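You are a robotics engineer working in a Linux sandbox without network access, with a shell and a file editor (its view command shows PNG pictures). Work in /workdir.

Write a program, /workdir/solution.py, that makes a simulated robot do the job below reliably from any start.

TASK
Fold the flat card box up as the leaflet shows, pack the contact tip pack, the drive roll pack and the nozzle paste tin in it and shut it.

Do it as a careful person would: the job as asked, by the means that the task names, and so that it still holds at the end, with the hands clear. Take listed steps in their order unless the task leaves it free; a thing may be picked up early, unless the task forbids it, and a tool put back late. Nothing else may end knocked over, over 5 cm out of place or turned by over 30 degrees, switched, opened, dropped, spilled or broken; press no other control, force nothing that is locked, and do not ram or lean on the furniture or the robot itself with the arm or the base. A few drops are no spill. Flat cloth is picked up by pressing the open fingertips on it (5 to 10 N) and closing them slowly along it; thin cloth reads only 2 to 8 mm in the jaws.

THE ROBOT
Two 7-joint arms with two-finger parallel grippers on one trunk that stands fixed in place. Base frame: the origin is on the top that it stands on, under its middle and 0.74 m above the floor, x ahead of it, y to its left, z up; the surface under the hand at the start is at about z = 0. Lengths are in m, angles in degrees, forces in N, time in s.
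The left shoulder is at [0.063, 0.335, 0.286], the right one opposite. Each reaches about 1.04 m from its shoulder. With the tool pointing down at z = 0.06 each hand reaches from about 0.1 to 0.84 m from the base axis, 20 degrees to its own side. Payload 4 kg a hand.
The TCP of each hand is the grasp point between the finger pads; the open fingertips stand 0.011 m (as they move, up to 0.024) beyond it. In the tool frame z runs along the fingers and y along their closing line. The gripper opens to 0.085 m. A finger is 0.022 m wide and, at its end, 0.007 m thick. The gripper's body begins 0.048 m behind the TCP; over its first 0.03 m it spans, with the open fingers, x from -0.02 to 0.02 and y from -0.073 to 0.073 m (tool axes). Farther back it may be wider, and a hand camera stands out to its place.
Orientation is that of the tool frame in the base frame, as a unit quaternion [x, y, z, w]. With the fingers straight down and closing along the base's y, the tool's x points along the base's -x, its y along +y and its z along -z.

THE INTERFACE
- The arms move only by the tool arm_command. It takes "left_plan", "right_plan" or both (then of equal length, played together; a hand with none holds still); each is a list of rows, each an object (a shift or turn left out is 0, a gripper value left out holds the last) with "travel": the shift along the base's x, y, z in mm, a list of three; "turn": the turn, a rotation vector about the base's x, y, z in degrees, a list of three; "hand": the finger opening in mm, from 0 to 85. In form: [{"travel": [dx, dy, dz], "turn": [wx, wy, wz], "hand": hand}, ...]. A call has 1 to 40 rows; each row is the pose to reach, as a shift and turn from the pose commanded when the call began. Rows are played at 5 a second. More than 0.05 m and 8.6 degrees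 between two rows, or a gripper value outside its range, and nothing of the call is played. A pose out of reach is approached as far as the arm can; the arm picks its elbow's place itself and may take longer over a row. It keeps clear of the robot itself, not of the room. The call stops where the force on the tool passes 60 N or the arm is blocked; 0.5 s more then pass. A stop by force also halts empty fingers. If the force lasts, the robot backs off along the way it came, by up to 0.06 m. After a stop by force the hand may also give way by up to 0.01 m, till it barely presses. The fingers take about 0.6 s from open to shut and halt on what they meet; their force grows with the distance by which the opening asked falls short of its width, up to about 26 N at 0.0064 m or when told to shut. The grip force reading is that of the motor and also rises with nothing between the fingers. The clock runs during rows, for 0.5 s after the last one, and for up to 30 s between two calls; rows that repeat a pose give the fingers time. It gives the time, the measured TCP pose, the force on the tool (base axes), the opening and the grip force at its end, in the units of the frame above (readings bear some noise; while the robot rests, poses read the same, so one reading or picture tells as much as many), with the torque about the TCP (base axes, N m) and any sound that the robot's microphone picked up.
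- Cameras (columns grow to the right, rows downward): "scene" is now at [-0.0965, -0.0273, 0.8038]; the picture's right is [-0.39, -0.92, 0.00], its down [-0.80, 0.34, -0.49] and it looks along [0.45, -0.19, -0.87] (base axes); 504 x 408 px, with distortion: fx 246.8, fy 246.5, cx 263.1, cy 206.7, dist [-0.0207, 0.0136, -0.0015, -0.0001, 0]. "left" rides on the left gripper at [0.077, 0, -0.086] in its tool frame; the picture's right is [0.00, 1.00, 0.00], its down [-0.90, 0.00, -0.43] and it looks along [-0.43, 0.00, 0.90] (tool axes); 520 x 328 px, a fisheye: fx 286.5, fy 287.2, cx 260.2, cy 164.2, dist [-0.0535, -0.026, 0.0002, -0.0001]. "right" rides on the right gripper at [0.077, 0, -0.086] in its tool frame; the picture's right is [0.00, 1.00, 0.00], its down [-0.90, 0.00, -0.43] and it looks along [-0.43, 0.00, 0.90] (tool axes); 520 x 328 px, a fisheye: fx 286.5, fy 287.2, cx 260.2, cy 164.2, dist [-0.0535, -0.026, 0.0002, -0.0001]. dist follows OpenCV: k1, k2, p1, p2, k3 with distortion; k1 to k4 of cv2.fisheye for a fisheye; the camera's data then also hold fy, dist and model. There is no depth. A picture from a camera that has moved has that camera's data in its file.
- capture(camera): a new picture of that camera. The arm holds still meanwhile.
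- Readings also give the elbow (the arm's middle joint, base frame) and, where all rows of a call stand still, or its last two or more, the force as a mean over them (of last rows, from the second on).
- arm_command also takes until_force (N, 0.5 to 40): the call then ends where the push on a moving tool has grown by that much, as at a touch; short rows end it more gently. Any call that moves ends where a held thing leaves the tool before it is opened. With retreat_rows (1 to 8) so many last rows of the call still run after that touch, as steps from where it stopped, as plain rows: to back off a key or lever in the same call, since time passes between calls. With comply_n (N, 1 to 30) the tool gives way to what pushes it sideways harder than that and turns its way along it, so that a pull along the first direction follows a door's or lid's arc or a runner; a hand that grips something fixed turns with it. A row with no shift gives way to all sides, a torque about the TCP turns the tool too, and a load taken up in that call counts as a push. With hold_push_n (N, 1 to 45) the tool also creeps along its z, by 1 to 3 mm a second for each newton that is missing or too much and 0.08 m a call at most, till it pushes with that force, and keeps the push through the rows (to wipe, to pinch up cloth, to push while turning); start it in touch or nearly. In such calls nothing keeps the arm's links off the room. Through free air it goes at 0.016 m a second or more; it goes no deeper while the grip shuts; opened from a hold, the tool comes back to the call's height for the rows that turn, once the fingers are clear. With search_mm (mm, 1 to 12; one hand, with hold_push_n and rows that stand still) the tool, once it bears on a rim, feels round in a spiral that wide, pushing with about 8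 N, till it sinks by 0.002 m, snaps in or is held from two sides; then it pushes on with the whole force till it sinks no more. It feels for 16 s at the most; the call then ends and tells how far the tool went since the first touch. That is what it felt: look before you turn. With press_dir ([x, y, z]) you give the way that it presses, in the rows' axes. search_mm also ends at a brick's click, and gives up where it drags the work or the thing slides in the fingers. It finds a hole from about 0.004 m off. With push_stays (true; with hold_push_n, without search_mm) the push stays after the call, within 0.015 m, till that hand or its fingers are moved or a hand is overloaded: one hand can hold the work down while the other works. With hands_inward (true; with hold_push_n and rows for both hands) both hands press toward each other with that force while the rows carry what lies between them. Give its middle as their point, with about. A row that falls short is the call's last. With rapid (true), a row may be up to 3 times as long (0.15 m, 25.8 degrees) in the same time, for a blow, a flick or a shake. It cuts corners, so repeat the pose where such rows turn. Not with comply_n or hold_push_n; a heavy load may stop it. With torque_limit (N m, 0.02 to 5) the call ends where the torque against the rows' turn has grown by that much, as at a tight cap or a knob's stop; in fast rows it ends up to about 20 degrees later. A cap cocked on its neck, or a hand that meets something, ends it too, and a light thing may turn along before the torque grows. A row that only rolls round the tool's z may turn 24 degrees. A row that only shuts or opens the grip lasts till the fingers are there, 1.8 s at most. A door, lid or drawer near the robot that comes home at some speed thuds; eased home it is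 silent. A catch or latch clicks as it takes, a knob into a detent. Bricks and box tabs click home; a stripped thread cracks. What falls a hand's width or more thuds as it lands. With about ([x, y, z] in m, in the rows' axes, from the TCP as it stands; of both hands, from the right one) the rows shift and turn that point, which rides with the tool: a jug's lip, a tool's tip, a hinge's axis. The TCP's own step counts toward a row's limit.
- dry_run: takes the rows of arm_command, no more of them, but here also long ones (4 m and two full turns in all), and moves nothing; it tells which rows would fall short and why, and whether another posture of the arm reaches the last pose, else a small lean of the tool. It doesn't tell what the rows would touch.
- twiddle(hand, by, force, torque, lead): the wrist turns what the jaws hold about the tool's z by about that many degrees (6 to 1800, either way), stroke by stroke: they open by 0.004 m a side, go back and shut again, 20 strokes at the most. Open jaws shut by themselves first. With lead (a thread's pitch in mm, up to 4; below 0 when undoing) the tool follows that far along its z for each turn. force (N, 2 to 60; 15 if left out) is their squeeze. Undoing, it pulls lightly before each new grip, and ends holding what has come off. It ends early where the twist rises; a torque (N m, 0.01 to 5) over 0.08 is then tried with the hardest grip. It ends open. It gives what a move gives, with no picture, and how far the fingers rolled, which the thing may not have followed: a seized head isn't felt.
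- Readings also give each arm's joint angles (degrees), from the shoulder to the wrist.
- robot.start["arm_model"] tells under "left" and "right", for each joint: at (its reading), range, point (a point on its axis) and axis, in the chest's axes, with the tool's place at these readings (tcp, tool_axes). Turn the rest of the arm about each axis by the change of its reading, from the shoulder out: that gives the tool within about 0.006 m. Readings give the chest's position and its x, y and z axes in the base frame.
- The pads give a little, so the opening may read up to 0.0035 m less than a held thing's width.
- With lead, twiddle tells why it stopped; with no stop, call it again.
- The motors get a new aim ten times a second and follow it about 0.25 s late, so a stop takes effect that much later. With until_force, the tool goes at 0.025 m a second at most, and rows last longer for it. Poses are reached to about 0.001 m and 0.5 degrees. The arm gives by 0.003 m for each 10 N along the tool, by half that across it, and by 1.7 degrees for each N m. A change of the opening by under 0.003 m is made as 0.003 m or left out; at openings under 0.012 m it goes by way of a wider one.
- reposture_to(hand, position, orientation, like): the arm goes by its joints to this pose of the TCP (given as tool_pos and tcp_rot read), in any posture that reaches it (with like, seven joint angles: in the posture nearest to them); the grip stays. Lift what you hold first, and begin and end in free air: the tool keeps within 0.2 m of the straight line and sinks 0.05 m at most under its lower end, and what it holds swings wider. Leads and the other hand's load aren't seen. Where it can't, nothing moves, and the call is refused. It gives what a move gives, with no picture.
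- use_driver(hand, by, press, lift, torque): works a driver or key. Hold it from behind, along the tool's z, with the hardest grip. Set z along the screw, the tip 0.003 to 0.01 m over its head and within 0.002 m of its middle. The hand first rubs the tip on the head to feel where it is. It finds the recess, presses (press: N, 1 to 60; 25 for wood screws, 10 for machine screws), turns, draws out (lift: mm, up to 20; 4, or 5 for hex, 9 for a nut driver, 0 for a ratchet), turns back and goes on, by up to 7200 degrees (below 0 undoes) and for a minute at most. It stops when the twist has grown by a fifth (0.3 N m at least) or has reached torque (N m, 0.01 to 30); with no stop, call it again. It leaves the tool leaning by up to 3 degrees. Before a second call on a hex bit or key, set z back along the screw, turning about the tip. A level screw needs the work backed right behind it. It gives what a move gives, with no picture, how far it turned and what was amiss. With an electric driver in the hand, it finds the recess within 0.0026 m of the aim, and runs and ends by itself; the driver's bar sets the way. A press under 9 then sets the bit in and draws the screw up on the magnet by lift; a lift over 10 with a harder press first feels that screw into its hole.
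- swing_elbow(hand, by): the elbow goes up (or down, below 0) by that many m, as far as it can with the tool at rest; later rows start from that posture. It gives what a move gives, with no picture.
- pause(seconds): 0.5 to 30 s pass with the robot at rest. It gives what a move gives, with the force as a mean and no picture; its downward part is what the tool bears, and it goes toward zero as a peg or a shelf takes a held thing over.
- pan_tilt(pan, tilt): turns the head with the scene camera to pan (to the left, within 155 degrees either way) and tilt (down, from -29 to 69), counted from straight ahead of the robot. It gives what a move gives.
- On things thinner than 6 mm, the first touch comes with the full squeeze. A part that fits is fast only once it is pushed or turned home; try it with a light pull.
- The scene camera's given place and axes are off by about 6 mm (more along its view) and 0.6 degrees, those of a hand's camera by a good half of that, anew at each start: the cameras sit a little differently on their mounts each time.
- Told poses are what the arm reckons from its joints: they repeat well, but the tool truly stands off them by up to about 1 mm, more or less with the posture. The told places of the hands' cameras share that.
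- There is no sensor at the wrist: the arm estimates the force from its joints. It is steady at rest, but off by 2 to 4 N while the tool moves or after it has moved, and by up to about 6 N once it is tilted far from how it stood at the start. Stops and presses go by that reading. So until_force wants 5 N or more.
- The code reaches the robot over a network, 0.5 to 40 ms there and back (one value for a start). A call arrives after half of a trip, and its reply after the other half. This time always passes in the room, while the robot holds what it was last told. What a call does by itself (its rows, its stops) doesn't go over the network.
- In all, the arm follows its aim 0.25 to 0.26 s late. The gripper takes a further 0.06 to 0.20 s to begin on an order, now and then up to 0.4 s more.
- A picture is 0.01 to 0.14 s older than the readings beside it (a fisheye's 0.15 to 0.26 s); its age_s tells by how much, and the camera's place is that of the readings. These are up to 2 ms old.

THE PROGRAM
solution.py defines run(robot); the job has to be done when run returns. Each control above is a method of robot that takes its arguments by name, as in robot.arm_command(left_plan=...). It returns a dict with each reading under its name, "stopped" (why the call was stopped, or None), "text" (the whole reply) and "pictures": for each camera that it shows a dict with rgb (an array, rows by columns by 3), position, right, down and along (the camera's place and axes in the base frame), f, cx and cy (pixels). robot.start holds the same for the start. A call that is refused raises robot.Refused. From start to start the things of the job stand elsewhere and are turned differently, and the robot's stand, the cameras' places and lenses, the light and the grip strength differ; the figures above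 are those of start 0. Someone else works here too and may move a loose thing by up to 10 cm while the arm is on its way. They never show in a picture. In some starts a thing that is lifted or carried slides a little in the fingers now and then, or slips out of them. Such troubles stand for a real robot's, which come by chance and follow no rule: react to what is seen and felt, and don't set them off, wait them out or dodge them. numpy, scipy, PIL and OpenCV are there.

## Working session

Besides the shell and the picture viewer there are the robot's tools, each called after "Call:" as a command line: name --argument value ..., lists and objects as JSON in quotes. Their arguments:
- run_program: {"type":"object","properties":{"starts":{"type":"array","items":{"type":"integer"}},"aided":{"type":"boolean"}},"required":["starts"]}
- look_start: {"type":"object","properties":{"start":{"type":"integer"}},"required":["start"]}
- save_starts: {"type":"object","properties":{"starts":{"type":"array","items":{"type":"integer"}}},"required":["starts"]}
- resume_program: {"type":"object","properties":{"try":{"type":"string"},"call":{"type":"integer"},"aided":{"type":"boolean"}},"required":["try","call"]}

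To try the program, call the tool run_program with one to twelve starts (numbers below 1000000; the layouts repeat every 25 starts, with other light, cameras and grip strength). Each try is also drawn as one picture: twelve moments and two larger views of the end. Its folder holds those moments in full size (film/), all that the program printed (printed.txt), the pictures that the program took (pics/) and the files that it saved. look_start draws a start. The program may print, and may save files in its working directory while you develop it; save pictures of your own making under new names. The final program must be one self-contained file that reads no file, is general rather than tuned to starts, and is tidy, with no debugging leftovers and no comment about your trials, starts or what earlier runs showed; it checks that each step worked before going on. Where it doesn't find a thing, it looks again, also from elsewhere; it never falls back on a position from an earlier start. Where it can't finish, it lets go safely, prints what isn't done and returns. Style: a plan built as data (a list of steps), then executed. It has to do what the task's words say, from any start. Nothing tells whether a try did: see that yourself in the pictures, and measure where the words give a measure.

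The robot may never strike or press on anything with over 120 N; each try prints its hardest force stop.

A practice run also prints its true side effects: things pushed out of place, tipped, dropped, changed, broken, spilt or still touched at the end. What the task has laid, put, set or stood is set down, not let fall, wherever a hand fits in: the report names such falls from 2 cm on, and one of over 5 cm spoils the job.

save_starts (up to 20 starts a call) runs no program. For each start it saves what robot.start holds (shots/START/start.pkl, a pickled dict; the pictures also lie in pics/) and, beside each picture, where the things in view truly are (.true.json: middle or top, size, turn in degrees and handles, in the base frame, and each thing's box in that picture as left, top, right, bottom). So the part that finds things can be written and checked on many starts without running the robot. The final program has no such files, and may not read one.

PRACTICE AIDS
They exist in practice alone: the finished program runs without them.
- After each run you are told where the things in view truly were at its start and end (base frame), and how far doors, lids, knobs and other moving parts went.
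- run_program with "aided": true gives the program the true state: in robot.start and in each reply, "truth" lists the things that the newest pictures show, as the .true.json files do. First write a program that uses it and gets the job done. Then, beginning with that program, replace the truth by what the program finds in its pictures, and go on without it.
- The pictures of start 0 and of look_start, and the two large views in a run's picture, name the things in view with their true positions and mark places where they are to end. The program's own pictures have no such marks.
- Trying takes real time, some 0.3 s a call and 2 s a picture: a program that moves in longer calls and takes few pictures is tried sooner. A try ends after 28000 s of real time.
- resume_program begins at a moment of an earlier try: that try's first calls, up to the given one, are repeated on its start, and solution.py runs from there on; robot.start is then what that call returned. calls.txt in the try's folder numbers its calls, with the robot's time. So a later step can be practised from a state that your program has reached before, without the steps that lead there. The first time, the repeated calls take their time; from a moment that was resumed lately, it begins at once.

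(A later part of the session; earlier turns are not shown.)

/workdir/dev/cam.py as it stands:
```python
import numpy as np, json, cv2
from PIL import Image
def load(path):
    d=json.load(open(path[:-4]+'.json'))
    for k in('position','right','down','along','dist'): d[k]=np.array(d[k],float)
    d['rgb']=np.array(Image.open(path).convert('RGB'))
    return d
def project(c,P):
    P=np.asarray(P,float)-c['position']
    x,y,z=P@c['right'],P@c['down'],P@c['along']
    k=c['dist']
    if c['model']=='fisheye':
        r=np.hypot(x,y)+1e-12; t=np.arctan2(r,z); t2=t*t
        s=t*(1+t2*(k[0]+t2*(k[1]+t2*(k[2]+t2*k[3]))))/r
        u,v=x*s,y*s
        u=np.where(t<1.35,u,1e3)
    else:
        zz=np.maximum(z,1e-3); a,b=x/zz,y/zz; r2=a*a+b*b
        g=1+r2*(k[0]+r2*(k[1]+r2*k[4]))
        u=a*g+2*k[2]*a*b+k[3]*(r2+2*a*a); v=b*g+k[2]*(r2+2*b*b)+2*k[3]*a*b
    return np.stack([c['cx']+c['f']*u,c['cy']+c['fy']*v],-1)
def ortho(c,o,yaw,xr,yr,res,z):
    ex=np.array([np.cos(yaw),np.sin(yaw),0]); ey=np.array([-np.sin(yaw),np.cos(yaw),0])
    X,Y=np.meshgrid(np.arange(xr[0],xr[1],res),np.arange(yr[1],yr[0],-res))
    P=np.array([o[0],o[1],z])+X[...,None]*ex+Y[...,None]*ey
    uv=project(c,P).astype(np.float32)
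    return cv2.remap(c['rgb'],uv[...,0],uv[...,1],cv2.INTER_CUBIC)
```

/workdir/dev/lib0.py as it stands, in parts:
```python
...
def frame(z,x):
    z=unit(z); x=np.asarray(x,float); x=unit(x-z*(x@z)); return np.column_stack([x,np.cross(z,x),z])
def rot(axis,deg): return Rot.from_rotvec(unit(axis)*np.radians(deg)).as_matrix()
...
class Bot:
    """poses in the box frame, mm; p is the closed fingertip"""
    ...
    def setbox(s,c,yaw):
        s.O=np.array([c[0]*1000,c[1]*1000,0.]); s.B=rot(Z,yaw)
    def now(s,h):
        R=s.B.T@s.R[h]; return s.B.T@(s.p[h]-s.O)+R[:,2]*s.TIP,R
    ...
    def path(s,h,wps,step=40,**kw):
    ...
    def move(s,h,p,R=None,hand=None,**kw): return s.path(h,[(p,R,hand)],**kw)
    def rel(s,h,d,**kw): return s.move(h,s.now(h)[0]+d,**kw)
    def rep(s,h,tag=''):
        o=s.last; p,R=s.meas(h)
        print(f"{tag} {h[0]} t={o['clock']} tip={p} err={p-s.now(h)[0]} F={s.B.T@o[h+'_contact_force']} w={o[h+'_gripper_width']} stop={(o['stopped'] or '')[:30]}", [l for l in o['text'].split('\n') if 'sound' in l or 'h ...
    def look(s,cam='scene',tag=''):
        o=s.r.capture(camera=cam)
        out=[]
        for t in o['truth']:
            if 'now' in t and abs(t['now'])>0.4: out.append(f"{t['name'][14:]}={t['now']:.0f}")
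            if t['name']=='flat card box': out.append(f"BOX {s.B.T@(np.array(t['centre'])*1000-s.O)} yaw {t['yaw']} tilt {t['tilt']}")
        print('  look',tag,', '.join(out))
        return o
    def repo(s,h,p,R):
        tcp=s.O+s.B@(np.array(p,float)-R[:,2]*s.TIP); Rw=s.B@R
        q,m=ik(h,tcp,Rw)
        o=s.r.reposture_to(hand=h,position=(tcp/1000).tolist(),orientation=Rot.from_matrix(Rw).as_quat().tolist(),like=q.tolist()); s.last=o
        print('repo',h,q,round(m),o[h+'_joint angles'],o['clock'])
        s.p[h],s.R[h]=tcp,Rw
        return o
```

Call:
resume_program --try "runs/012_start12" --call 28 --aided true

```text
start 12: the program ran to its end; ended at 83 s after 23 calls; force stops 0; side effects: spares box is still touched; picture: runs/013_start12/film.png
truly, at the start (base frame, m): flat card box middle [0.281, -0.35, 0.002], turned 39.0 degrees; contact tip pack middle [0.43, -0.714, 0.009], turned -146.0 degrees; flat card box inside top [0.28, -0.348, 0.003], turned 39.0 degrees; drive roll pack middle [0.392, -0.583, 0.009], turned -179.0 degrees; nozzle paste tin middle [0.612, -0.626, 0.01], turned -98.0 degrees; leaflet middle [0.491, -0.063, 0.133], turned -47.0 degrees; flat card box inner wall middle [0.383, -0.476, 0.002], turned to -0.0 degrees (shut 90.0, open 0.0); flat card box wall top middle [0.365, -0.453, 0.002], turned to -0.0 degrees (shut 90.0, open 0.0); flat card box front wall middle [0.346, -0.43, 0.002], turned to -0.0 degrees (shut 90.0, open 0.0); flat card box right front ear middle [0.434, -0.358, 0.002], turned to -0.0 degrees (shut 90.0, open 0.0); flat card box left front ear middle [0.258, -0.5, 0.002], turned to -0.0 degrees (shut 90.0, open 0.0); flat card box right side middle [0.369, -0.278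, 0.002], turned to -0.0 degrees (shut 90.0, open 0.0); flat card box left side middle [0.193, -0.421, 0.002], turned to -0.0 degrees (shut 90.0, open 0.0); flat card box right back ear middle [0.305, -0.199, 0.002], turned to 0.0 degrees (shut 90.0, open 0.0)
truly, at the end (base frame, m): flat card box middle [0.281, -0.351, 0.002], turned 39.0 degrees; contact tip pack middle [0.43, -0.714, 0.009], turned -146.0 degrees; flat card box inside top [0.28, -0.35, 0.003], turned 39.0 degrees; drive roll pack middle [0.392, -0.583, 0.009], turned -179.0 degrees; nozzle paste tin middle [0.612, -0.626, 0.01], turned -98.0 degrees; flat card box front wall middle [0.346, -0.431, 0.002], turned to 0.0 degrees (shut 90.0, open 0.0); flat card box right side middle [0.353, -0.293, 0.028], turned to 77.3 degrees (shut 90.0, open 0.0); flat card box right back ear middle [0.292, -0.21, 0.026], turned to -9.9 degrees (shut 90.0, open 0.0); flat card box wall top middle [0.364, -0.454, 0.002], turned to -0.0 degrees (shut 90.0, open 0.0); flat card box left front ear middle [0.257, -0.502, 0.002], turned to 0.0 degrees (shut 90.0, open 0.0); flat card box inner wall middle [0.383, -0.477, 0.002], turned to -0.0 degrees (shut 90.0, open 0.0); flat card box left side middle [0.193, -0.422, 0.002], turned to 0.1 degrees (shut 90.0, open 0.0); flat card box right front ear middle [0.421, -0.369, 0.026], turned to -9.9 degrees (shut 90.0, open 0.0); flat card box back wall middle [0.216, -0.271, 0.002], turned to 0.1 degrees (shut 90.0, open 0.0); flat card box right lid wing middle [0.232, -0.128, 0.002], turned to -0.0 degrees (shut 90.0, open 0.0); flat card box left back ear middle [0.128, -0.342, 0.002], turned to 0.1 degrees (shut 90.0, open 0.0)
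truly, parts that move: flat card box inner wall turns from 90 (shut) to 0 (open) degrees: -0 at the start, -0 to -0 on the way, -0 at the end; flat card box wall top turns from 90 (shut) to 0 (open) degrees: -0 at the start, -0 to -0 on the way, -0 at the end; flat card box front wall turns from 90 (shut) to 0 (open) degrees: -0 at the start, -0 to -0 on the way, 0 at the end; flat card box right front ear turns from 90 (shut) to 0 (open) degrees: -0 at the start, -21.4 to -0 on the way, -9.9 at the end; flat card box left front ear turns from 90 (shut) to 0 (open) degrees: -0 at the start, -0 to -0 on the way, 0 at the end; flat card box right side turns from 90 (shut) to 0 (open) degrees: -0 at the start, -0 to 145.4 on the way, 77.3 at the end; flat card box left side turns from 90 (shut) to 0 (open) degrees: -0 at the start, -0 to 0.1 on the way, 0.1 at the end; flat card box right back ear turns from 90 (shut) to 0 (open) degrees: 0 at the start, -21.4 to 0 on the way, -9.9 at the end
 l t=44.0 tip=[100.6  43.9  36.6] err=[ 1.6 -1.1  0.1] F=[ 3.9 -0.4 -1.9] w=0.0 stop= []
  look 90 BOX [ 0.3 -0.5  2. ] yaw 39.0 tilt 0, right side=88
  look released BOX [ 0.3 -0.5  2. ] yaw 39.0 tilt 0, right side=42
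 l t=46.7 tip=[89.3 44.4 35.5] err=[ 2.4 -0.6  0.6] F=[ 4.6 -0.2  1. ] w=0.0 stop= []
  look 110 BOX [ 0.3 -0.5  2. ] yaw 39.0 tilt 0, right side=105
  look released BOX [ 0.3 -0.5  2. ] yaw 39.0 tilt 0, right side=52
 l t=50.1 tip=[78.4 44.4 30.1] err=[ 2.3 -0.6  0.8] F=[ 3.5 -1.2  0.4] w=0.0 stop= []
  look 130 BOX [ 0.3 -0.5  2. ] yaw 39.0 tilt 0, right side=126
  look released BOX [ 0.3 -0.5  2. ] yaw 39.0 tilt 0, right side=62
 l t=54.2 tip=[71.8 44.4 25.5] err=[ 3.9 -0.6  5.2] F=[7.8 4.  7.1] w=0.0 stop= []
  look 150 BOX [ 0.3 -0.5  2. ] yaw 39.0 tilt 0, right side=139, right back ear=-7, right front ear=-7
  look released BOX [ 0.3 -0.5  2. ] yaw 39.0 tilt 0, right side=70, right back ear=-1, right front ear=-1
 l t=59.1 tip=[69.  44.4 22. ] err=[ 5.7 -0.6 13. ] F=[ 9.6  9.3 19.3] w=0.0 stop= []
  look 170 BOX [ 0.3 -0.5  1. ] yaw 39.0 tilt 0, right back ear=-21, right side=145, right front ear=-21
  look released BOX [ 0.3 -0.5  2. ] yaw 39.0 tilt 0, right side=77, right back ear=-10, right front ear=-10
  look 20s BOX [ 0.3 -0.5  2. ] yaw 39.0 tilt 0, right side=77, right back ear=-10, right front ear=-10
```

```bash
cd /workdir; tail -24 runs/013_start12/calls.txt | tr '\n' ';'; cat dev/lib0.py dev/kin.py > solution.py; cat >> solution.py <<'E'
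def run(robot):
    b=Bot(robot)
    b.setbox([.2808,-.3505],39)
    L='left'
    def P(a,r=35):
        a=np.radians(a); return [86.5+11+r*np.cos(a)+1.5*np.sin(a),45,1.5+r*np.sin(a)-1.5*np.cos(a)]
    A=130
    up=[(P(a),) for a in range(80,A+1,10)]; dn=[(P(a),) for a in range(A-10,79,-10)]+[([135,45,35],)]
    b.path(L,up); b.look(L,A); robot.pause(seconds=20); b.look(L,'dwell')
    b.path(L,dn); b.look(L,'released')
    b.path(L,(up+dn)*3); b.look(L,'cycled')
    # back ear
    def E(e,sig=62,r=42,h=30):
        s=np.radians(sig); e=np.radians(e)
        u=np.array([np.cos(s),0,np.sin(s)]); n=np.array([-np.sin(s),0,np.cos(s)])
        return np.array([86.5,73.3,1.5])+h*u+r*(np.cos(e)*Y+np.sin(e)*n)+9*(np.sin(e)*Y-np.cos(e)*n)*1.2
    R=rot(X,-15)@frame(-Z,X)
    b.path(L,[([150,110,30],R),([130,115,15],)])
    for A in (90,130,170):
        b.path(L,[(E(e)-[0,0,4],) for e in range(0 if A==90 else 60,A+1,10)]); b.rep(L); b.look(L,A)
        b.path(L,[(E(e)-[0,0,4],) for e in range(A-10,19,-10)]); b.look(L,'released')
E
```

```text
28 40.5 s capture;29 42.9 s arm_command;30 44.0 s arm_command;31 44.0 s capture;32 45.1 s arm_command;33 45.2 s capture;34 46.7 s arm_command;35 46.8 s capture;36 48.3 s arm_command;37 48.3 s capture;38 50.1 s arm_command;39 50.1 s capture;40 52.0 s arm_command;41 52.0 s capture;42 54.2 s arm_command;43 54.2 s capture;44 56.5 s arm_command;45 56.6 s capture;46 59.1 s arm_command;47 59.1 s capture;48 62.5 s arm_command;49 62.5 s capture;50 83.0 s pause;51 83.1 s capture;
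```

Call:
resume_program --try "runs/013_start12" --call 41 --aided true

```text
start 12: the program ran to its end; ended at 101 s after 21 calls; force stops 0; side effects: spares box is still touched; picture: runs/014_start12/film.png
truly, at the start (base frame, m): flat card box middle [0.281, -0.35, 0.002], turned 39.0 degrees; contact tip pack middle [0.43, -0.714, 0.009], turned -146.0 degrees; flat card box inside top [0.28, -0.348, 0.003], turned 39.0 degrees; drive roll pack middle [0.392, -0.583, 0.009], turned -179.0 degrees; nozzle paste tin middle [0.612, -0.626, 0.01], turned -98.0 degrees; leaflet middle [0.491, -0.063, 0.133], turned -47.0 degrees; flat card box inner wall middle [0.383, -0.476, 0.002], turned to -0.0 degrees (shut 90.0, open 0.0); flat card box wall top middle [0.365, -0.453, 0.002], turned to -0.0 degrees (shut 90.0, open 0.0); flat card box front wall middle [0.346, -0.43, 0.002], turned to -0.0 degrees (shut 90.0, open 0.0); flat card box right front ear middle [0.434, -0.358, 0.002], turned to -0.0 degrees (shut 90.0, open 0.0); flat card box left front ear middle [0.258, -0.5, 0.002], turned to -0.0 degrees (shut 90.0, open 0.0); flat card box right side middle [0.369, -0.278, 0.002], turned to -0.0 degrees (shut 90.0, open 0.0); flat card box left side middle [0.193, -0.421, 0.002], turned to -0.0 degrees (shut 90.0, open 0.0); flat card box right back ear middle [0.305, -0.199, 0.002], turned to 0.0 degrees (shut 90.0, open 0.0)
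truly, at the end (base frame, m): flat card box middle [0.281, -0.351, 0.002], turned 39.0 degrees; contact tip pack middle [0.43, -0.714, 0.009], turned -146.0 degrees; flat card box inside top [0.28, -0.349, 0.003], turned 39.0 degrees; drive roll pack middle [0.392, -0.583, 0.009], turned -179.0 degrees; nozzle paste tin middle [0.612, -0.626, 0.01], turned -98.0 degrees; flat card box front wall middle [0.346, -0.431, 0.002], turned to 0.0 degrees (shut 90.0, open 0.0); flat card box right back ear middle [0.292, -0.247, 0.039], turned to 88.6 degrees (shut 90.0, open 0.0); flat card box wall top middle [0.364, -0.454, 0.002], turned to -0.0 degrees (shut 90.0, open 0.0); flat card box right lid wing middle [0.232, -0.127, 0.002], turned to -0.0 degrees (shut 90.0, open 0.0); flat card box left front ear middle [0.257, -0.502, 0.002], turned to 0.0 degrees (shut 90.0, open 0.0); flat card box inner wall middle [0.383, -0.477, 0.002], turned to -0.0 degrees (shut 90.0, open 0.0); flat card box back wall middle [0.216, -0.27, 0.002], turned to 0.0 degrees (shut 90.0, open 0.0); flat card box left side middle [0.193, -0.422, 0.002], turned to 0.0 degrees (shut 90.0, open 0.0); flat card box right side middle [0.358, -0.288, 0.025], turned to 61.0 degrees (shut 90.0, open 0.0); flat card box right front ear middle [0.422, -0.368, 0.025], turned to 0.0 degrees (shut 90.0, open 0.0); flat card box lid middle [0.154, -0.194, 0.002], turned to -0.0 degrees (shut 90.0, open 0.0)
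truly, parts that move: flat card box inner wall turns from 90 (shut) to 0 (open) degrees: -0 at the start, -0 to -0 on the way, -0 at the end; flat card box wall top turns from 90 (shut) to 0 (open) degrees: -0 at the start, -0 to -0 on the way, -0 at the end; flat card box front wall turns from 90 (shut) to 0 (open) degrees: -0 at the start, -0 to -0 on the way, 0 at the end; flat card box right front ear turns from 90 (shut) to 0 (open) degrees: -0 at the start, -0 to -0 on the way, 0 at the end; flat card box left front ear turns from 90 (shut) to 0 (open) degrees: -0 at the start, -0 to -0 on the way, 0 at the end; flat card box right side turns from 90 (shut) to 0 (open) degrees: -0 at the start, -0 to 127.2 on the way, 61 at the end; flat card box left side turns from 90 (shut) to 0 (open) degrees: -0 at the start, -0 to -0 on the way, 0 at the end; flat card box right back ear turns from 90 (shut) to 0 (open) degrees: 0 at the start, 0 to 172 on the way, 88.6 at the end
  look 130 BOX [-0.2 -0.5  2. ] yaw 39.0 tilt 0, right side=127
  look dwell BOX [-0.2 -0.5  2. ] yaw 39.0 tilt 0, right side=127
  look released BOX [-0.2 -0.5  2. ] yaw 39.0 tilt 0, right side=75
  look cycled BOX [-0.2 -0.5  2. ] yaw 39.0 tilt 0, right side=75
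 l t=87.8 tip=[62.6 83.9 44.1] err=[-0.9 -0.2  0.4] F=[ 0.9 -0.5 -3.3] w=0.0 stop= []
  look 90 BOX [-0.2 -0.5  2. ] yaw 39.0 tilt 0, right back ear=90, right side=84
  look released BOX [-0.2 -0.5  2. ] yaw 39.0 tilt 0, right back ear=43, right side=76
 l t=92.0 tip=[65.1 54.  42.1] err=[-1.  -0.6 -0.2] F=[ 0.6  0.4 -0.8] w=0.0 stop= []
  look 130 BOX [-0.2 -0.5  2. ] yaw 39.0 tilt 0, right back ear=139, right side=71
  look released BOX [-0.2 -0.5  2. ] yaw 39.0 tilt 0, right back ear=70, right side=66
 l t=97.7 tip=[84.4 33.8 32.7] err=[-0.3  0.   0.3] F=[-0.2 -0.1 -1.7] w=0.0 stop= []
  look 170 BOX [-0.2 -0.5  2. ] yaw 39.0 tilt 0, right back ear=172, right side=61
  look released BOX [-0.2 -0.5  2. ] yaw 39.0 tilt 0, right back ear=89, right side=61
```

```bash
cd /workdir; cat dev/lib0.py dev/kin.py > solution.py; cat >> solution.py <<'E'
def run(robot):
    b=Bot(robot)
    b.setbox([.2808,-.3505],39)
    L='left'
    def P(a,r=35):
        a=np.radians(a); return [86.5+11+r*np.cos(a)+1.5*np.sin(a),45,1.5+r*np.sin(a)-1.5*np.cos(a)]
    A=130
    up=[(P(a),) for a in range(80,A+1,10)]; dn=[(P(a),) for a in range(A-10,79,-10)]+[([135,45,35],)]
    def side():
        o=robot.capture(camera=L); return [t['now'] for t in o['truth'] if 'right side' in t['name']]
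    tot=0
    for d in ([2],[3],[5],[10],[20],[20,20],[30,30,20]):
        b.path(L,up); a=side(); t0=time.time()
        for s in d: robot.pause(seconds=s)
        t1=time.time()
        tot+=sum(d)
        b.path(L,dn); print(tot,a,side(),round(t1-t0,1))
    robot.pause(seconds=30); print('free 30',side())
    robot.pause(seconds=30); print('free 60',side())
E
```

```text
(no output)
```

Call:
resume_program --try "runs/013_start12" --call 41 --aided true

```text
start 12: the program ran to its end; ended at 304 s after 42 calls; force stops 0; side effects: spares box is still touched; picture: runs/015_start12/film.png
truly, at the start (base frame, m): flat card box middle [0.281, -0.35, 0.002], turned 39.0 degrees; contact tip pack middle [0.43, -0.714, 0.009], turned -146.0 degrees; flat card box inside top [0.28, -0.348, 0.003], turned 39.0 degrees; drive roll pack middle [0.392, -0.583, 0.009], turned -179.0 degrees; nozzle paste tin middle [0.612, -0.626, 0.01], turned -98.0 degrees; leaflet middle [0.491, -0.063, 0.133], turned -47.0 degrees; flat card box inner wall middle [0.383, -0.476, 0.002], turned to -0.0 degrees (shut 90.0, open 0.0); flat card box wall top middle [0.365, -0.453, 0.002], turned to -0.0 degrees (shut 90.0, open 0.0); flat card box front wall middle [0.346, -0.43, 0.002], turned to -0.0 degrees (shut 90.0, open 0.0); flat card box right front ear middle [0.434, -0.358, 0.002], turned to -0.0 degrees (shut 90.0, open 0.0); flat card box left front ear middle [0.258, -0.5, 0.002], turned to -0.0 degrees (shut 90.0, open 0.0); flat card box right side middle [0.369, -0.278, 0.002], turned to -0.0 degrees (shut 90.0, open 0.0); flat card box left side middle [0.193, -0.421, 0.002], turned to -0.0 degrees (shut 90.0, open 0.0); flat card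 box right back ear middle [0.305, -0.199, 0.002], turned to 0.0 degrees (shut 90.0, open 0.0)
truly, at the end (base frame, m): flat card box middle [0.281, -0.351, 0.002], turned 39.0 degrees; contact tip pack middle [0.43, -0.714, 0.009], turned -146.0 degrees; flat card box inside top [0.28, -0.349, 0.003], turned 39.0 degrees; drive roll pack middle [0.392, -0.583, 0.009], turned -179.0 degrees; nozzle paste tin middle [0.612, -0.626, 0.01], turned -98.0 degrees; flat card box front wall middle [0.346, -0.431, 0.002], turned to 0.1 degrees (shut 90.0, open 0.0); flat card box right side middle [0.353, -0.292, 0.027], turned to 75.8 degrees (shut 90.0, open 0.0); flat card box right back ear middle [0.288, -0.212, 0.027], turned to 0.0 degrees (shut 90.0, open 0.0); flat card box wall top middle [0.365, -0.454, 0.002], turned to -0.0 degrees (shut 90.0, open 0.0); flat card box left front ear middle [0.258, -0.502, 0.002], turned to 0.0 degrees (shut 90.0, open 0.0); flat card box inner wall middle [0.384, -0.477, 0.002], turned to -0.0 degrees (shut 90.0, open 0.0); flat card box left side middle [0.193, -0.422, 0.002], turned to 0.1 degrees (shut 90.0, open 0.0); flat card box right front ear middle [0.418, -0.371, 0.027], turned to 0.0 degrees (shut 90.0, open 0.0); flat card box back wall middle [0.215, -0.271, 0.002], turned to 0.0 degrees (shut 90.0, open 0.0); flat card box right lid wing middle [0.23, -0.128, 0.002], turned to -0.0 degrees (shut 90.0, open 0.0); flat card box left back ear middle [0.128, -0.343, 0.002], turned to 0.0 degrees (shut 90.0, open 0.0)
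truly, parts that move: flat card box inner wall turns from 90 (shut) to 0 (open) degrees: -0 at the start, -0 to -0 on the way, -0 at the end; flat card box wall top turns from 90 (shut) to 0 (open) degrees: -0 at the start, -0 to -0 on the way, -0 at the end; flat card box front wall turns from 90 (shut) to 0 (open) degrees: -0 at the start, -0 to 0.1 on the way, 0.1 at the end; flat card box right front ear turns from 90 (shut) to 0 (open) degrees: -0 at the start, -0 to -0 on the way, 0 at the end; flat card box left front ear turns from 90 (shut) to 0 (open) degrees: -0 at the start, -0 to -0 on the way, 0 at the end; flat card box right side turns from 90 (shut) to 0 (open) degrees: -0 at the start, -0 to 128 on the way, 75.8 at the end; flat card box left side turns from 90 (shut) to 0 (open) degrees: -0 at the start, -0 to 0.1 on the way, 0.1 at the end; flat card box right back ear turns from 90 (shut) to 0 (open) degrees: 0 at the start, 0 to 0 on the way, 0 at the end
2 [125.2] [70.7] 1.9
5 [126.1] [73.7] 2.5
10 [126.5] [74.8] 4.1
20 [127.3] [75.4] 8.2
40 [126.7] [75.4] 14.0
80 [126.9] [75.9] 30.2
160 [127.0] [75.9] 61.2
free 30 [75.8]
free 60 [75.8]
```

```bash
cd /workdir
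cat dev/lib0.py dev/kin.py > solution.py; cat >> solution.py <<'E'
def run(robot):
    b=Bot(robot)
    T={t['name']:t for t in robot.start['truth']}
    B=T['flat card box']; b.setbox(B['centre'],B['yaw'])
    L='left'
    b.move('right',b.now('right')[0]+[0,330,0])
    R=rot(Y,-20)@frame(-Z,-X)
    b.repo(L,[-80,0,200],R)
    b.move(L,[-30,0,10],R,70); b.rep(L)
    b.move(L,[-30,0,-20],until_force=8,step=3); b.rep(L)
    b.rel(L,[0,0,-3]); b.rep(L)
    for d in ([-20,0,0],[-40,0,0],[-40,-30,0]):
        b.rel(L,d,step=8); b.rep(L); b.look('scene')
    b.move(L,b.now(L)[0],rot(Z,20)@R); b.rep(L); b.look('scene')
    b.rel(L,[0,0,100])
    R=frame([1,0,-0.35],Z)
    R=frame([1,0,-1.2],Z)
    b.move(L,[-120,-137,120],R); b.rep(L); robot.pause(seconds=.5); b.look(L)
    R=frame([0.7,1,-1.5],Z)
    b.move(L,[-130,-20,100],R); b.rep(L); robot.pause(seconds=.5); b.look(L)
E
```

```text
(no output)
```

Call:
run_program --starts '[18]' --aided true

```text
start 18: the program ran to its end; ended at 26 s after 20 calls; force stops 0; side effects: none; picture: runs/016_start18/film.png
truly, at the start (base frame, m): flat card box middle [0.095, -0.137, 0.002], turned -179.0 degrees; contact tip pack middle [0.225, 0.176, 0.009], turned 38.0 degrees; flat card box inside top [0.095, -0.138, 0.003], turned -179.0 degrees; drive roll pack middle [0.099, 0.143, 0.009], turned 174.0 degrees; nozzle paste tin middle [0.004, 0.205, 0.01], turned -13.0 degrees; flat card box left front ear middle [0.207, -0.033, 0.002], turned to -0.0 degrees (shut 90.0, open 0.0); flat card box left side middle [0.208, -0.136, 0.002], turned to -0.0 degrees (shut 90.0, open 0.0); flat card box inner wall middle [0.093, 0.026, 0.002], turned to -0.0 degrees (shut 90.0, open 0.0); flat card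 box wall top middle [0.094, -0.004, 0.002], turned to -0.0 degrees (shut 90.0, open 0.0); flat card box front wall middle [0.094, -0.033, 0.002], turned to -0.0 degrees (shut 90.0, open 0.0); flat card box left back ear middle [0.209, -0.238, 0.002], turned to 0.0 degrees (shut 90.0, open 0.0)
truly, at the end (base frame, m): flat card box middle [0.177, -0.114, 0.002], turned 178.0 degrees; contact tip pack middle [0.225, 0.176, 0.009], turned 38.0 degrees; flat card box inside top [0.177, -0.116, 0.003], turned 178.0 degrees; drive roll pack middle [0.099, 0.143, 0.009], turned 174.0 degrees; nozzle paste tin middle [0.004, 0.205, 0.01], turned -13.0 degrees; flat card box front wall middle [0.181, -0.011, 0.002], turned to 0.0 degrees (shut 90.0, open 0.0); flat card box wall top middle [0.183, 0.019, 0.002], turned to 0.0 degrees (shut 90.0, open 0.0); flat card box left front ear middle [0.294, -0.016, 0.002], turned to 0.0 degrees (shut 90.0, open 0.0); flat card box inner wall middle [0.184, 0.048, 0.002], turned to 0.0 degrees (shut 90.0, open 0.0); flat card box left side middle [0.29, -0.119, 0.002], turned to 0.1 degrees (shut 90.0, open 0.0); flat card box right front ear middle [0.069, -0.007, 0.002], turned to 0.0 degrees (shut 90.0, open 0.0); flat card box right side middle [0.064, -0.11, 0.002], turned to 0.0 degrees (shut 90.0, open 0.0); flat card box back wall middle [0.173, -0.218, 0.002], turned to 0.0 degrees (shut 90.0, open 0.0); flat card box left back ear middle [0.286, -0.221, 0.002], turned to 0.1 degrees (shut 90.0, open 0.0); flat card box right back ear middle [0.06, -0.212, 0.002], turned to 0.1 degrees (shut 90.0, open 0.0); flat card box left lid wing middle [0.271, -0.323, 0.002], turned to 0.0 degrees (shut 90.0, open 0.0)
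truly, parts that move: flat card box left front ear turns from 90 (shut) to 0 (open) degrees: -0 at the start, -0 to -0 on the way, 0 at the end; flat card box left side turns from 90 (shut) to 0 (open) degrees: -0 at the start, -0 to 0.1 on the way, 0.1 at the end; flat card box inner wall turns from 90 (shut) to 0 (open) degrees: -0 at the start, -0 to -0 on the way, 0 at the end; flat card box wall top turns from 90 (shut) to 0 (open) degrees: -0 at the start, -0 to -0 on the way, 0 at the end; flat card box front wall turns from 90 (shut) to 0 (open) degrees: -0 at the start, -0 to 0.1 on the way, 0 at the end; flat card box left back ear turns from 90 (shut) to 0 (open) degrees: 0 at the start, 0 to 0.1 on the way, 0.1 at the end; flat card box left lid wing turns from 90 (shut) to 0 (open) degrees: 0 at the start, 0 to 0 on the way, 0 at the end; flat card box back wall turns from 90 (shut) to 0 (open) degrees: -0 at the start, -0 to -0 on the way, 0 at the end
repo left [ 63.7  33.    0.   80.6 -18.6  76.  -58.7] 41 [62.7, 32.9, -1.6, 80.7, -17.6, 75.7, -59.3] 7.0
 l t=8.5 tip=[-29.5   0.5   9.4] err=[ 0.5  0.5 -0.6] F=[-0.8  1.   0.6] w=0.0704 stop= []
 l t=10.3 tip=[-30.4   0.6  -0.3] err=[0. 0. 0.] F=[-0.9  0.3  2.9] w=0.0704 stop=stopped in row 6 (left hand):  []
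 l t=11.0 tip=[-30.4   0.5  -0.6] err=[-0.  -0.1  2.7] F=[-0.3  0.5  7.2] w=0.0708 stop= []
 l t=12.1 tip=[-47.2   0.8  -0.4] err=[3.2 0.2 2.8] F=[4.8 1.  5.8] w=0.0708 stop= []
  look  BOX [-15.   -0.7   2. ] yaw 180.0 tilt 0
 l t=13.7 tip=[-88.    0.4  -0.3] err=[ 2.3 -0.2  3. ] F=[4.5 0.8 7.1] w=0.0708 stop= []
  look  BOX [-48.   -2.2   2. ] yaw 178.0 tilt 0
 l t=15.6 tip=[-129.1  -28.2   -0.5] err=[1.2 1.2 2.8] F=[2.1 2.  5.6] w=0.0708 stop= []
  look  BOX [-82.4 -20.6   2. ] yaw 177.0 tilt 0
 l t=16.8 tip=[-130.3  -28.6   -0.5] err=[0.  0.9 2.8] F=[-1.8  0.9  5.2] w=0.0708 stop= []
  look  BOX [-82.4 -20.6   2. ] yaw 178.0 tilt 0
 l t=22.6 tip=[-120.3 -137.2  120.3] err=[-0.3 -0.2  0.3] F=[-1.   2.8 -2. ] w=0.0704 stop= []
  look  BOX [-82.4 -21.6   2. ] yaw 178.0 tilt 0
['left hand out of reach, approached as far as the arm can: row 2 (row 2: joint 6, 7 at its end (1 is at the shoulder); short by 0.012 m and 6.0 degrees)']
 l t=24.6 tip=[-121.4 -117.1  115.6] err=[0. 0. 0.] F=[ 1.5 -0.6  1.3] w=0.0704 stop= []
  look  BOX [-82.4 -21.6   2. ] yaw 178.0 tilt 0
```

```bash
cd /workdir; ls runs/016_start18/pics/*.png | tr '\n' ' '; python3 -c "
from PIL import Image
import glob
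fs=sorted(glob.glob('runs/016_start18/pics/*left.png'))[-2:]
W=Image.new('RGB',(780*2,492))
for i,f in enumerate(fs):
    im=Image.open(f).resize((780,492),Image.LANCZOS)
    W.paste(im,(780*i,0))
W.save('pics/v.png')
"
```

```text
runs/016_start18/pics/000_left.png runs/016_start18/pics/000_right.png runs/016_start18/pics/000_scene.png runs/016_start18/pics/009_scene.png runs/016_start18/pics/011_scene.png runs/016_start18/pics/013_scene.png runs/016_start18/pics/015_scene.png runs/016_start18/pics/020_left.png runs/016_start18/pics/023_left.png 
```

View /workdir/pics/v.png

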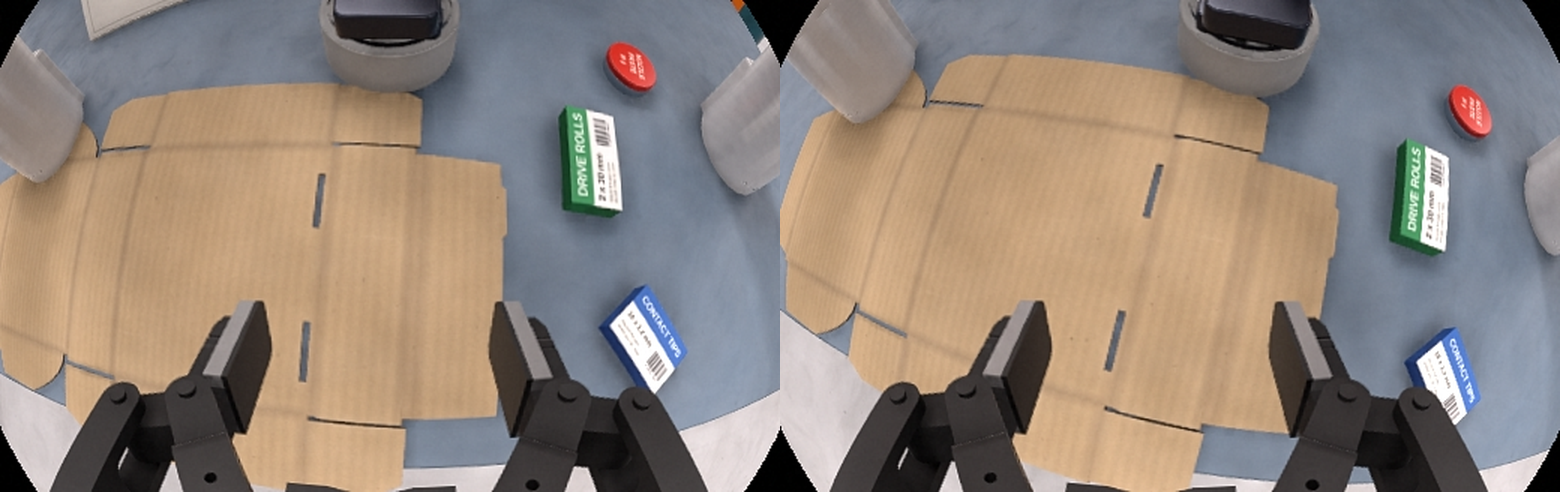

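```bash
cd /workdir; cat dev/lib0.py dev/kin.py > solution.py; cat >> solution.py <<'E'
def run(robot):
    b=Bot(robot)
    L,Rh='left','right'
    def cam(h,pos,along,down):
        # tool pose for a camera pose
        A=frame(along,-np.array(down,float))      # z=along, x=-down
        R=A@rot(Y,25.5)
        tcp=np.array(pos,float)-R@[77,0,-86]
        return tcp+24*R[:,2],R
    b.move(Rh,[450,-100,200],frame(-Z,-X),0)
    b.repo(L,*cam(L,[450,250,330],[0,-1,-.1],[0,0,1]))
    robot.pause(seconds=.5); robot.capture(camera=L)
    b.move(Rh,[450,-100,200],frame(-Z,-Y),0)
    robot.pause(seconds=.5); robot.capture(camera=L)
    b.move(Rh,[450,-100,200],frame(-Z,-Y),85)
    robot.pause(seconds=.5); robot.capture(camera=L)
    b.move(Rh,[450,-450,200],frame(-Z,-X),85)
    b.repo(L,*cam(L,[420,330,350],[-1,-.8,0],[0,0,1]))
    robot.pause(seconds=.5); robot.capture(camera=L)
    b.repo(L,*cam(L,[560,0,300],[-1,0,-.1],[0,0,1]))
    robot.pause(seconds=.5); robot.capture(camera=L)
E
```

```text
(no output)
```

Call:
run_program --starts '[9]'

```text
start 9: the program crashed; ended at 21 s after 14 calls; force stops 0; side effects: none; picture: runs/017_start9/film.png
truly, at the start (base frame, m): flat card box middle [0.184, -0.057, 0.002], turned -174.0 degrees; contact tip pack middle [0.215, 0.224, 0.009], turned -176.0 degrees; flat card box inside top [0.184, -0.059, 0.003], turned -174.0 degrees; drive roll pack middle [0.036, 0.155, 0.009], turned 165.0 degrees; nozzle paste tin middle [0.269, 0.147, 0.01], turned -27.0 degrees; flat card box left side middle [0.297, -0.045, 0.002], turned to -0.0 degrees (shut 90.0, open 0.0); flat card box left front ear middle [0.285, 0.057, 0.002], turned to -0.0 degrees (shut 90.0, open 0.0); flat card box left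 back ear middle [0.308, -0.147, 0.002], turned to 0.0 degrees (shut 90.0, open 0.0); flat card box front wall middle [0.173, 0.045, 0.002], turned to -0.0 degrees (shut 90.0, open 0.0); flat card box wall top middle [0.17, 0.075, 0.002], turned to -0.0 degrees (shut 90.0, open 0.0); flat card box inner wall middle [0.167, 0.104, 0.002], turned to -0.0 degrees (shut 90.0, open 0.0); flat card box back wall middle [0.195, -0.16, 0.002], turned to -0.0 degrees (shut 90.0, open 0.0); flat card box left lid wing middle [0.308, -0.249, 0.002], turned to 0.0 degrees (shut 90.0, open 0.0); flat card box lid middle [0.206, -0.257, 0.002], turned to 0.0 degrees (shut 90.0, open 0.0); flat card box right side middle [0.072, -0.07, 0.002], turned to -0.0 degrees (shut 90.0, open 0.0); flat card box right front ear middle [0.061, 0.032, 0.002], turned to -0.0 degrees (shut 90.0, open 0.0)
truly, at the end (base frame, m): flat card box middle [0.184, -0.057, 0.002], turned -174.0 degrees; contact tip pack middle [0.215, 0.224, 0.009], turned -176.0 degrees; flat card box inside top [0.184, -0.059, 0.003], turned -174.0 degrees; drive roll pack middle [0.036, 0.155, 0.009], turned 165.0 degrees; nozzle paste tin middle [0.269, 0.147, 0.01], turned -27.0 degrees; flat card box left lid wing middle [0.308, -0.249, 0.002], turned to 0.0 degrees (shut 90.0, open 0.0); flat card box lid flap middle [0.216, -0.35, 0.002], turned to 0.0 degrees (shut 90.0, open 0.0); flat card box lid middle [0.206, -0.257, 0.002], turned to 0.0 degrees (shut 90.0, open 0.0); flat card box left back ear middle [0.308, -0.147, 0.002], turned to 0.0 degrees (shut 90.0, open 0.0); flat card box left front ear middle [0.285, 0.057, 0.002], turned to -0.0 degrees (shut 90.0, open 0.0); flat card box inner wall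 middle [0.167, 0.104, 0.002], turned to -0.0 degrees (shut 90.0, open 0.0); flat card box back wall middle [0.195, -0.16, 0.002], turned to -0.0 degrees (shut 90.0, open 0.0); flat card box right lid wing middle [0.105, -0.272, 0.002], turned to 0.0 degrees (shut 90.0, open 0.0)
truly, parts that move: flat card box left side turns from 90 (shut) to 0 (open) degrees: -0 at the start, -0 to -0 on the way, -0 at the end; flat card box left front ear turns from 90 (shut) to 0 (open) degrees: -0 at the start, -0 to -0 on the way, -0 at the end; flat card box left back ear turns from 90 (shut) to 0 (open) degrees: 0 at the start, 0 to 0 on the way, 0 at the end; flat card box front wall turns from 90 (shut) to 0 (open) degrees: -0 at the start, -0 to -0 on the way, -0 at the end; flat card box wall top turns from 90 (shut) to 0 (open) degrees: -0 at the start, -0 to -0 on the way, -0 at the end; flat card box inner wall turns from 90 (shut) to 0 (open) degrees: -0 at the start, -0 to -0 on the way, -0 at the end; flat card box back wall turns from 90 (shut) to 0 (open) degrees: -0 at the start, -0 to -0 on the way, -0 at the end; flat card box left lid wing turns from 90 (shut) to 0 (open) degrees: 0 at the start, 0 to 0 on the way, 0 at the end
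repo left [-20.6  19.  -13.5 104.8 -55.7  77.2 -58.7] 40 [-20.2, 19.3, -12.7, 104.5, -55.7, 77.6, -58.3] 6.2
repo left [-39.4  38.  -47.6  83.5 -20.6 114.1 -52.7] 3 [-37.7, 38.3, -44.4, 82.6, -20.9, 114.5, -50.8] 19.5
Traceback (most recent call last):
  File "solution.py", line 116, in run
    b.repo(L,*cam(L,[560,0,300],[-1,0,-.1],[0,0,1]))
    ~~~~~~^^^^^^^^^^^^^^^^^^^^^^^^^^^^^^^^^^^^^^^^^^
  File "solution.py", line 64, in repo
    o=s.r.reposture_to(hand=h,position=(tcp/1000).tolist(),orientation=Rot.from_matrix(Rw).as_quat().tolist(),like=q.tolist()); s.last=o
                                                                                                                   ^^^^^^^^
AttributeError: 'NoneType' object has no attribute 'tolist'
```

```bash
cd /workdir; python3 - <<'E'
import sys,glob
sys.path.insert(0,'/workdir/dev')
from cam import *
fs=sorted(glob.glob('runs/017_start9/pics/*left.png'))[1:]
def plane(c,o,a,bv,ar,br,res,tick):
    A,B=np.meshgrid(np.arange(ar[0],ar[1],res),np.arange(br[1],br[0],-res))
    uv=project(c,(np.array(o)+A[...,None]*np.array(a)+B[...,None]*np.array(bv))/1000).astype(np.float32)
    im=cv2.remap(c['rgb'],uv[...,0],uv[...,1],cv2.INTER_CUBIC)
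    for x in range(int(np.ceil(ar[0]/tick))*tick,ar[1],tick):
        u=int((x-ar[0])/res); im[::4,u]=(255,0,0); cv2.putText(im,str(x),(u+1,12),0,.4,(255,0,0))
    for y in range(int(np.ceil(br[0]/tick))*tick,br[1],tick):
        v=min(int((br[1]-y)/res),len(im)-1); im[v,::4]=(255,0,0); cv2.putText(im,str(y),(0,v-2),0,.4,(255,0,0))
    return im
ims=[plane(load(f),[450,-100,200],[-1,0,0],[0,0,1],(-140,140),(-20,400),.5,50) for f in fs[:3]]
ims.append(plane(load(fs[3]),[0,0,0],[1,0,0],[0,0,1],(-250,200),(-20,820),1,100))
Image.fromarray(np.hstack(ims)).save('pics/v.png')
E
```

```text
(no output)
```

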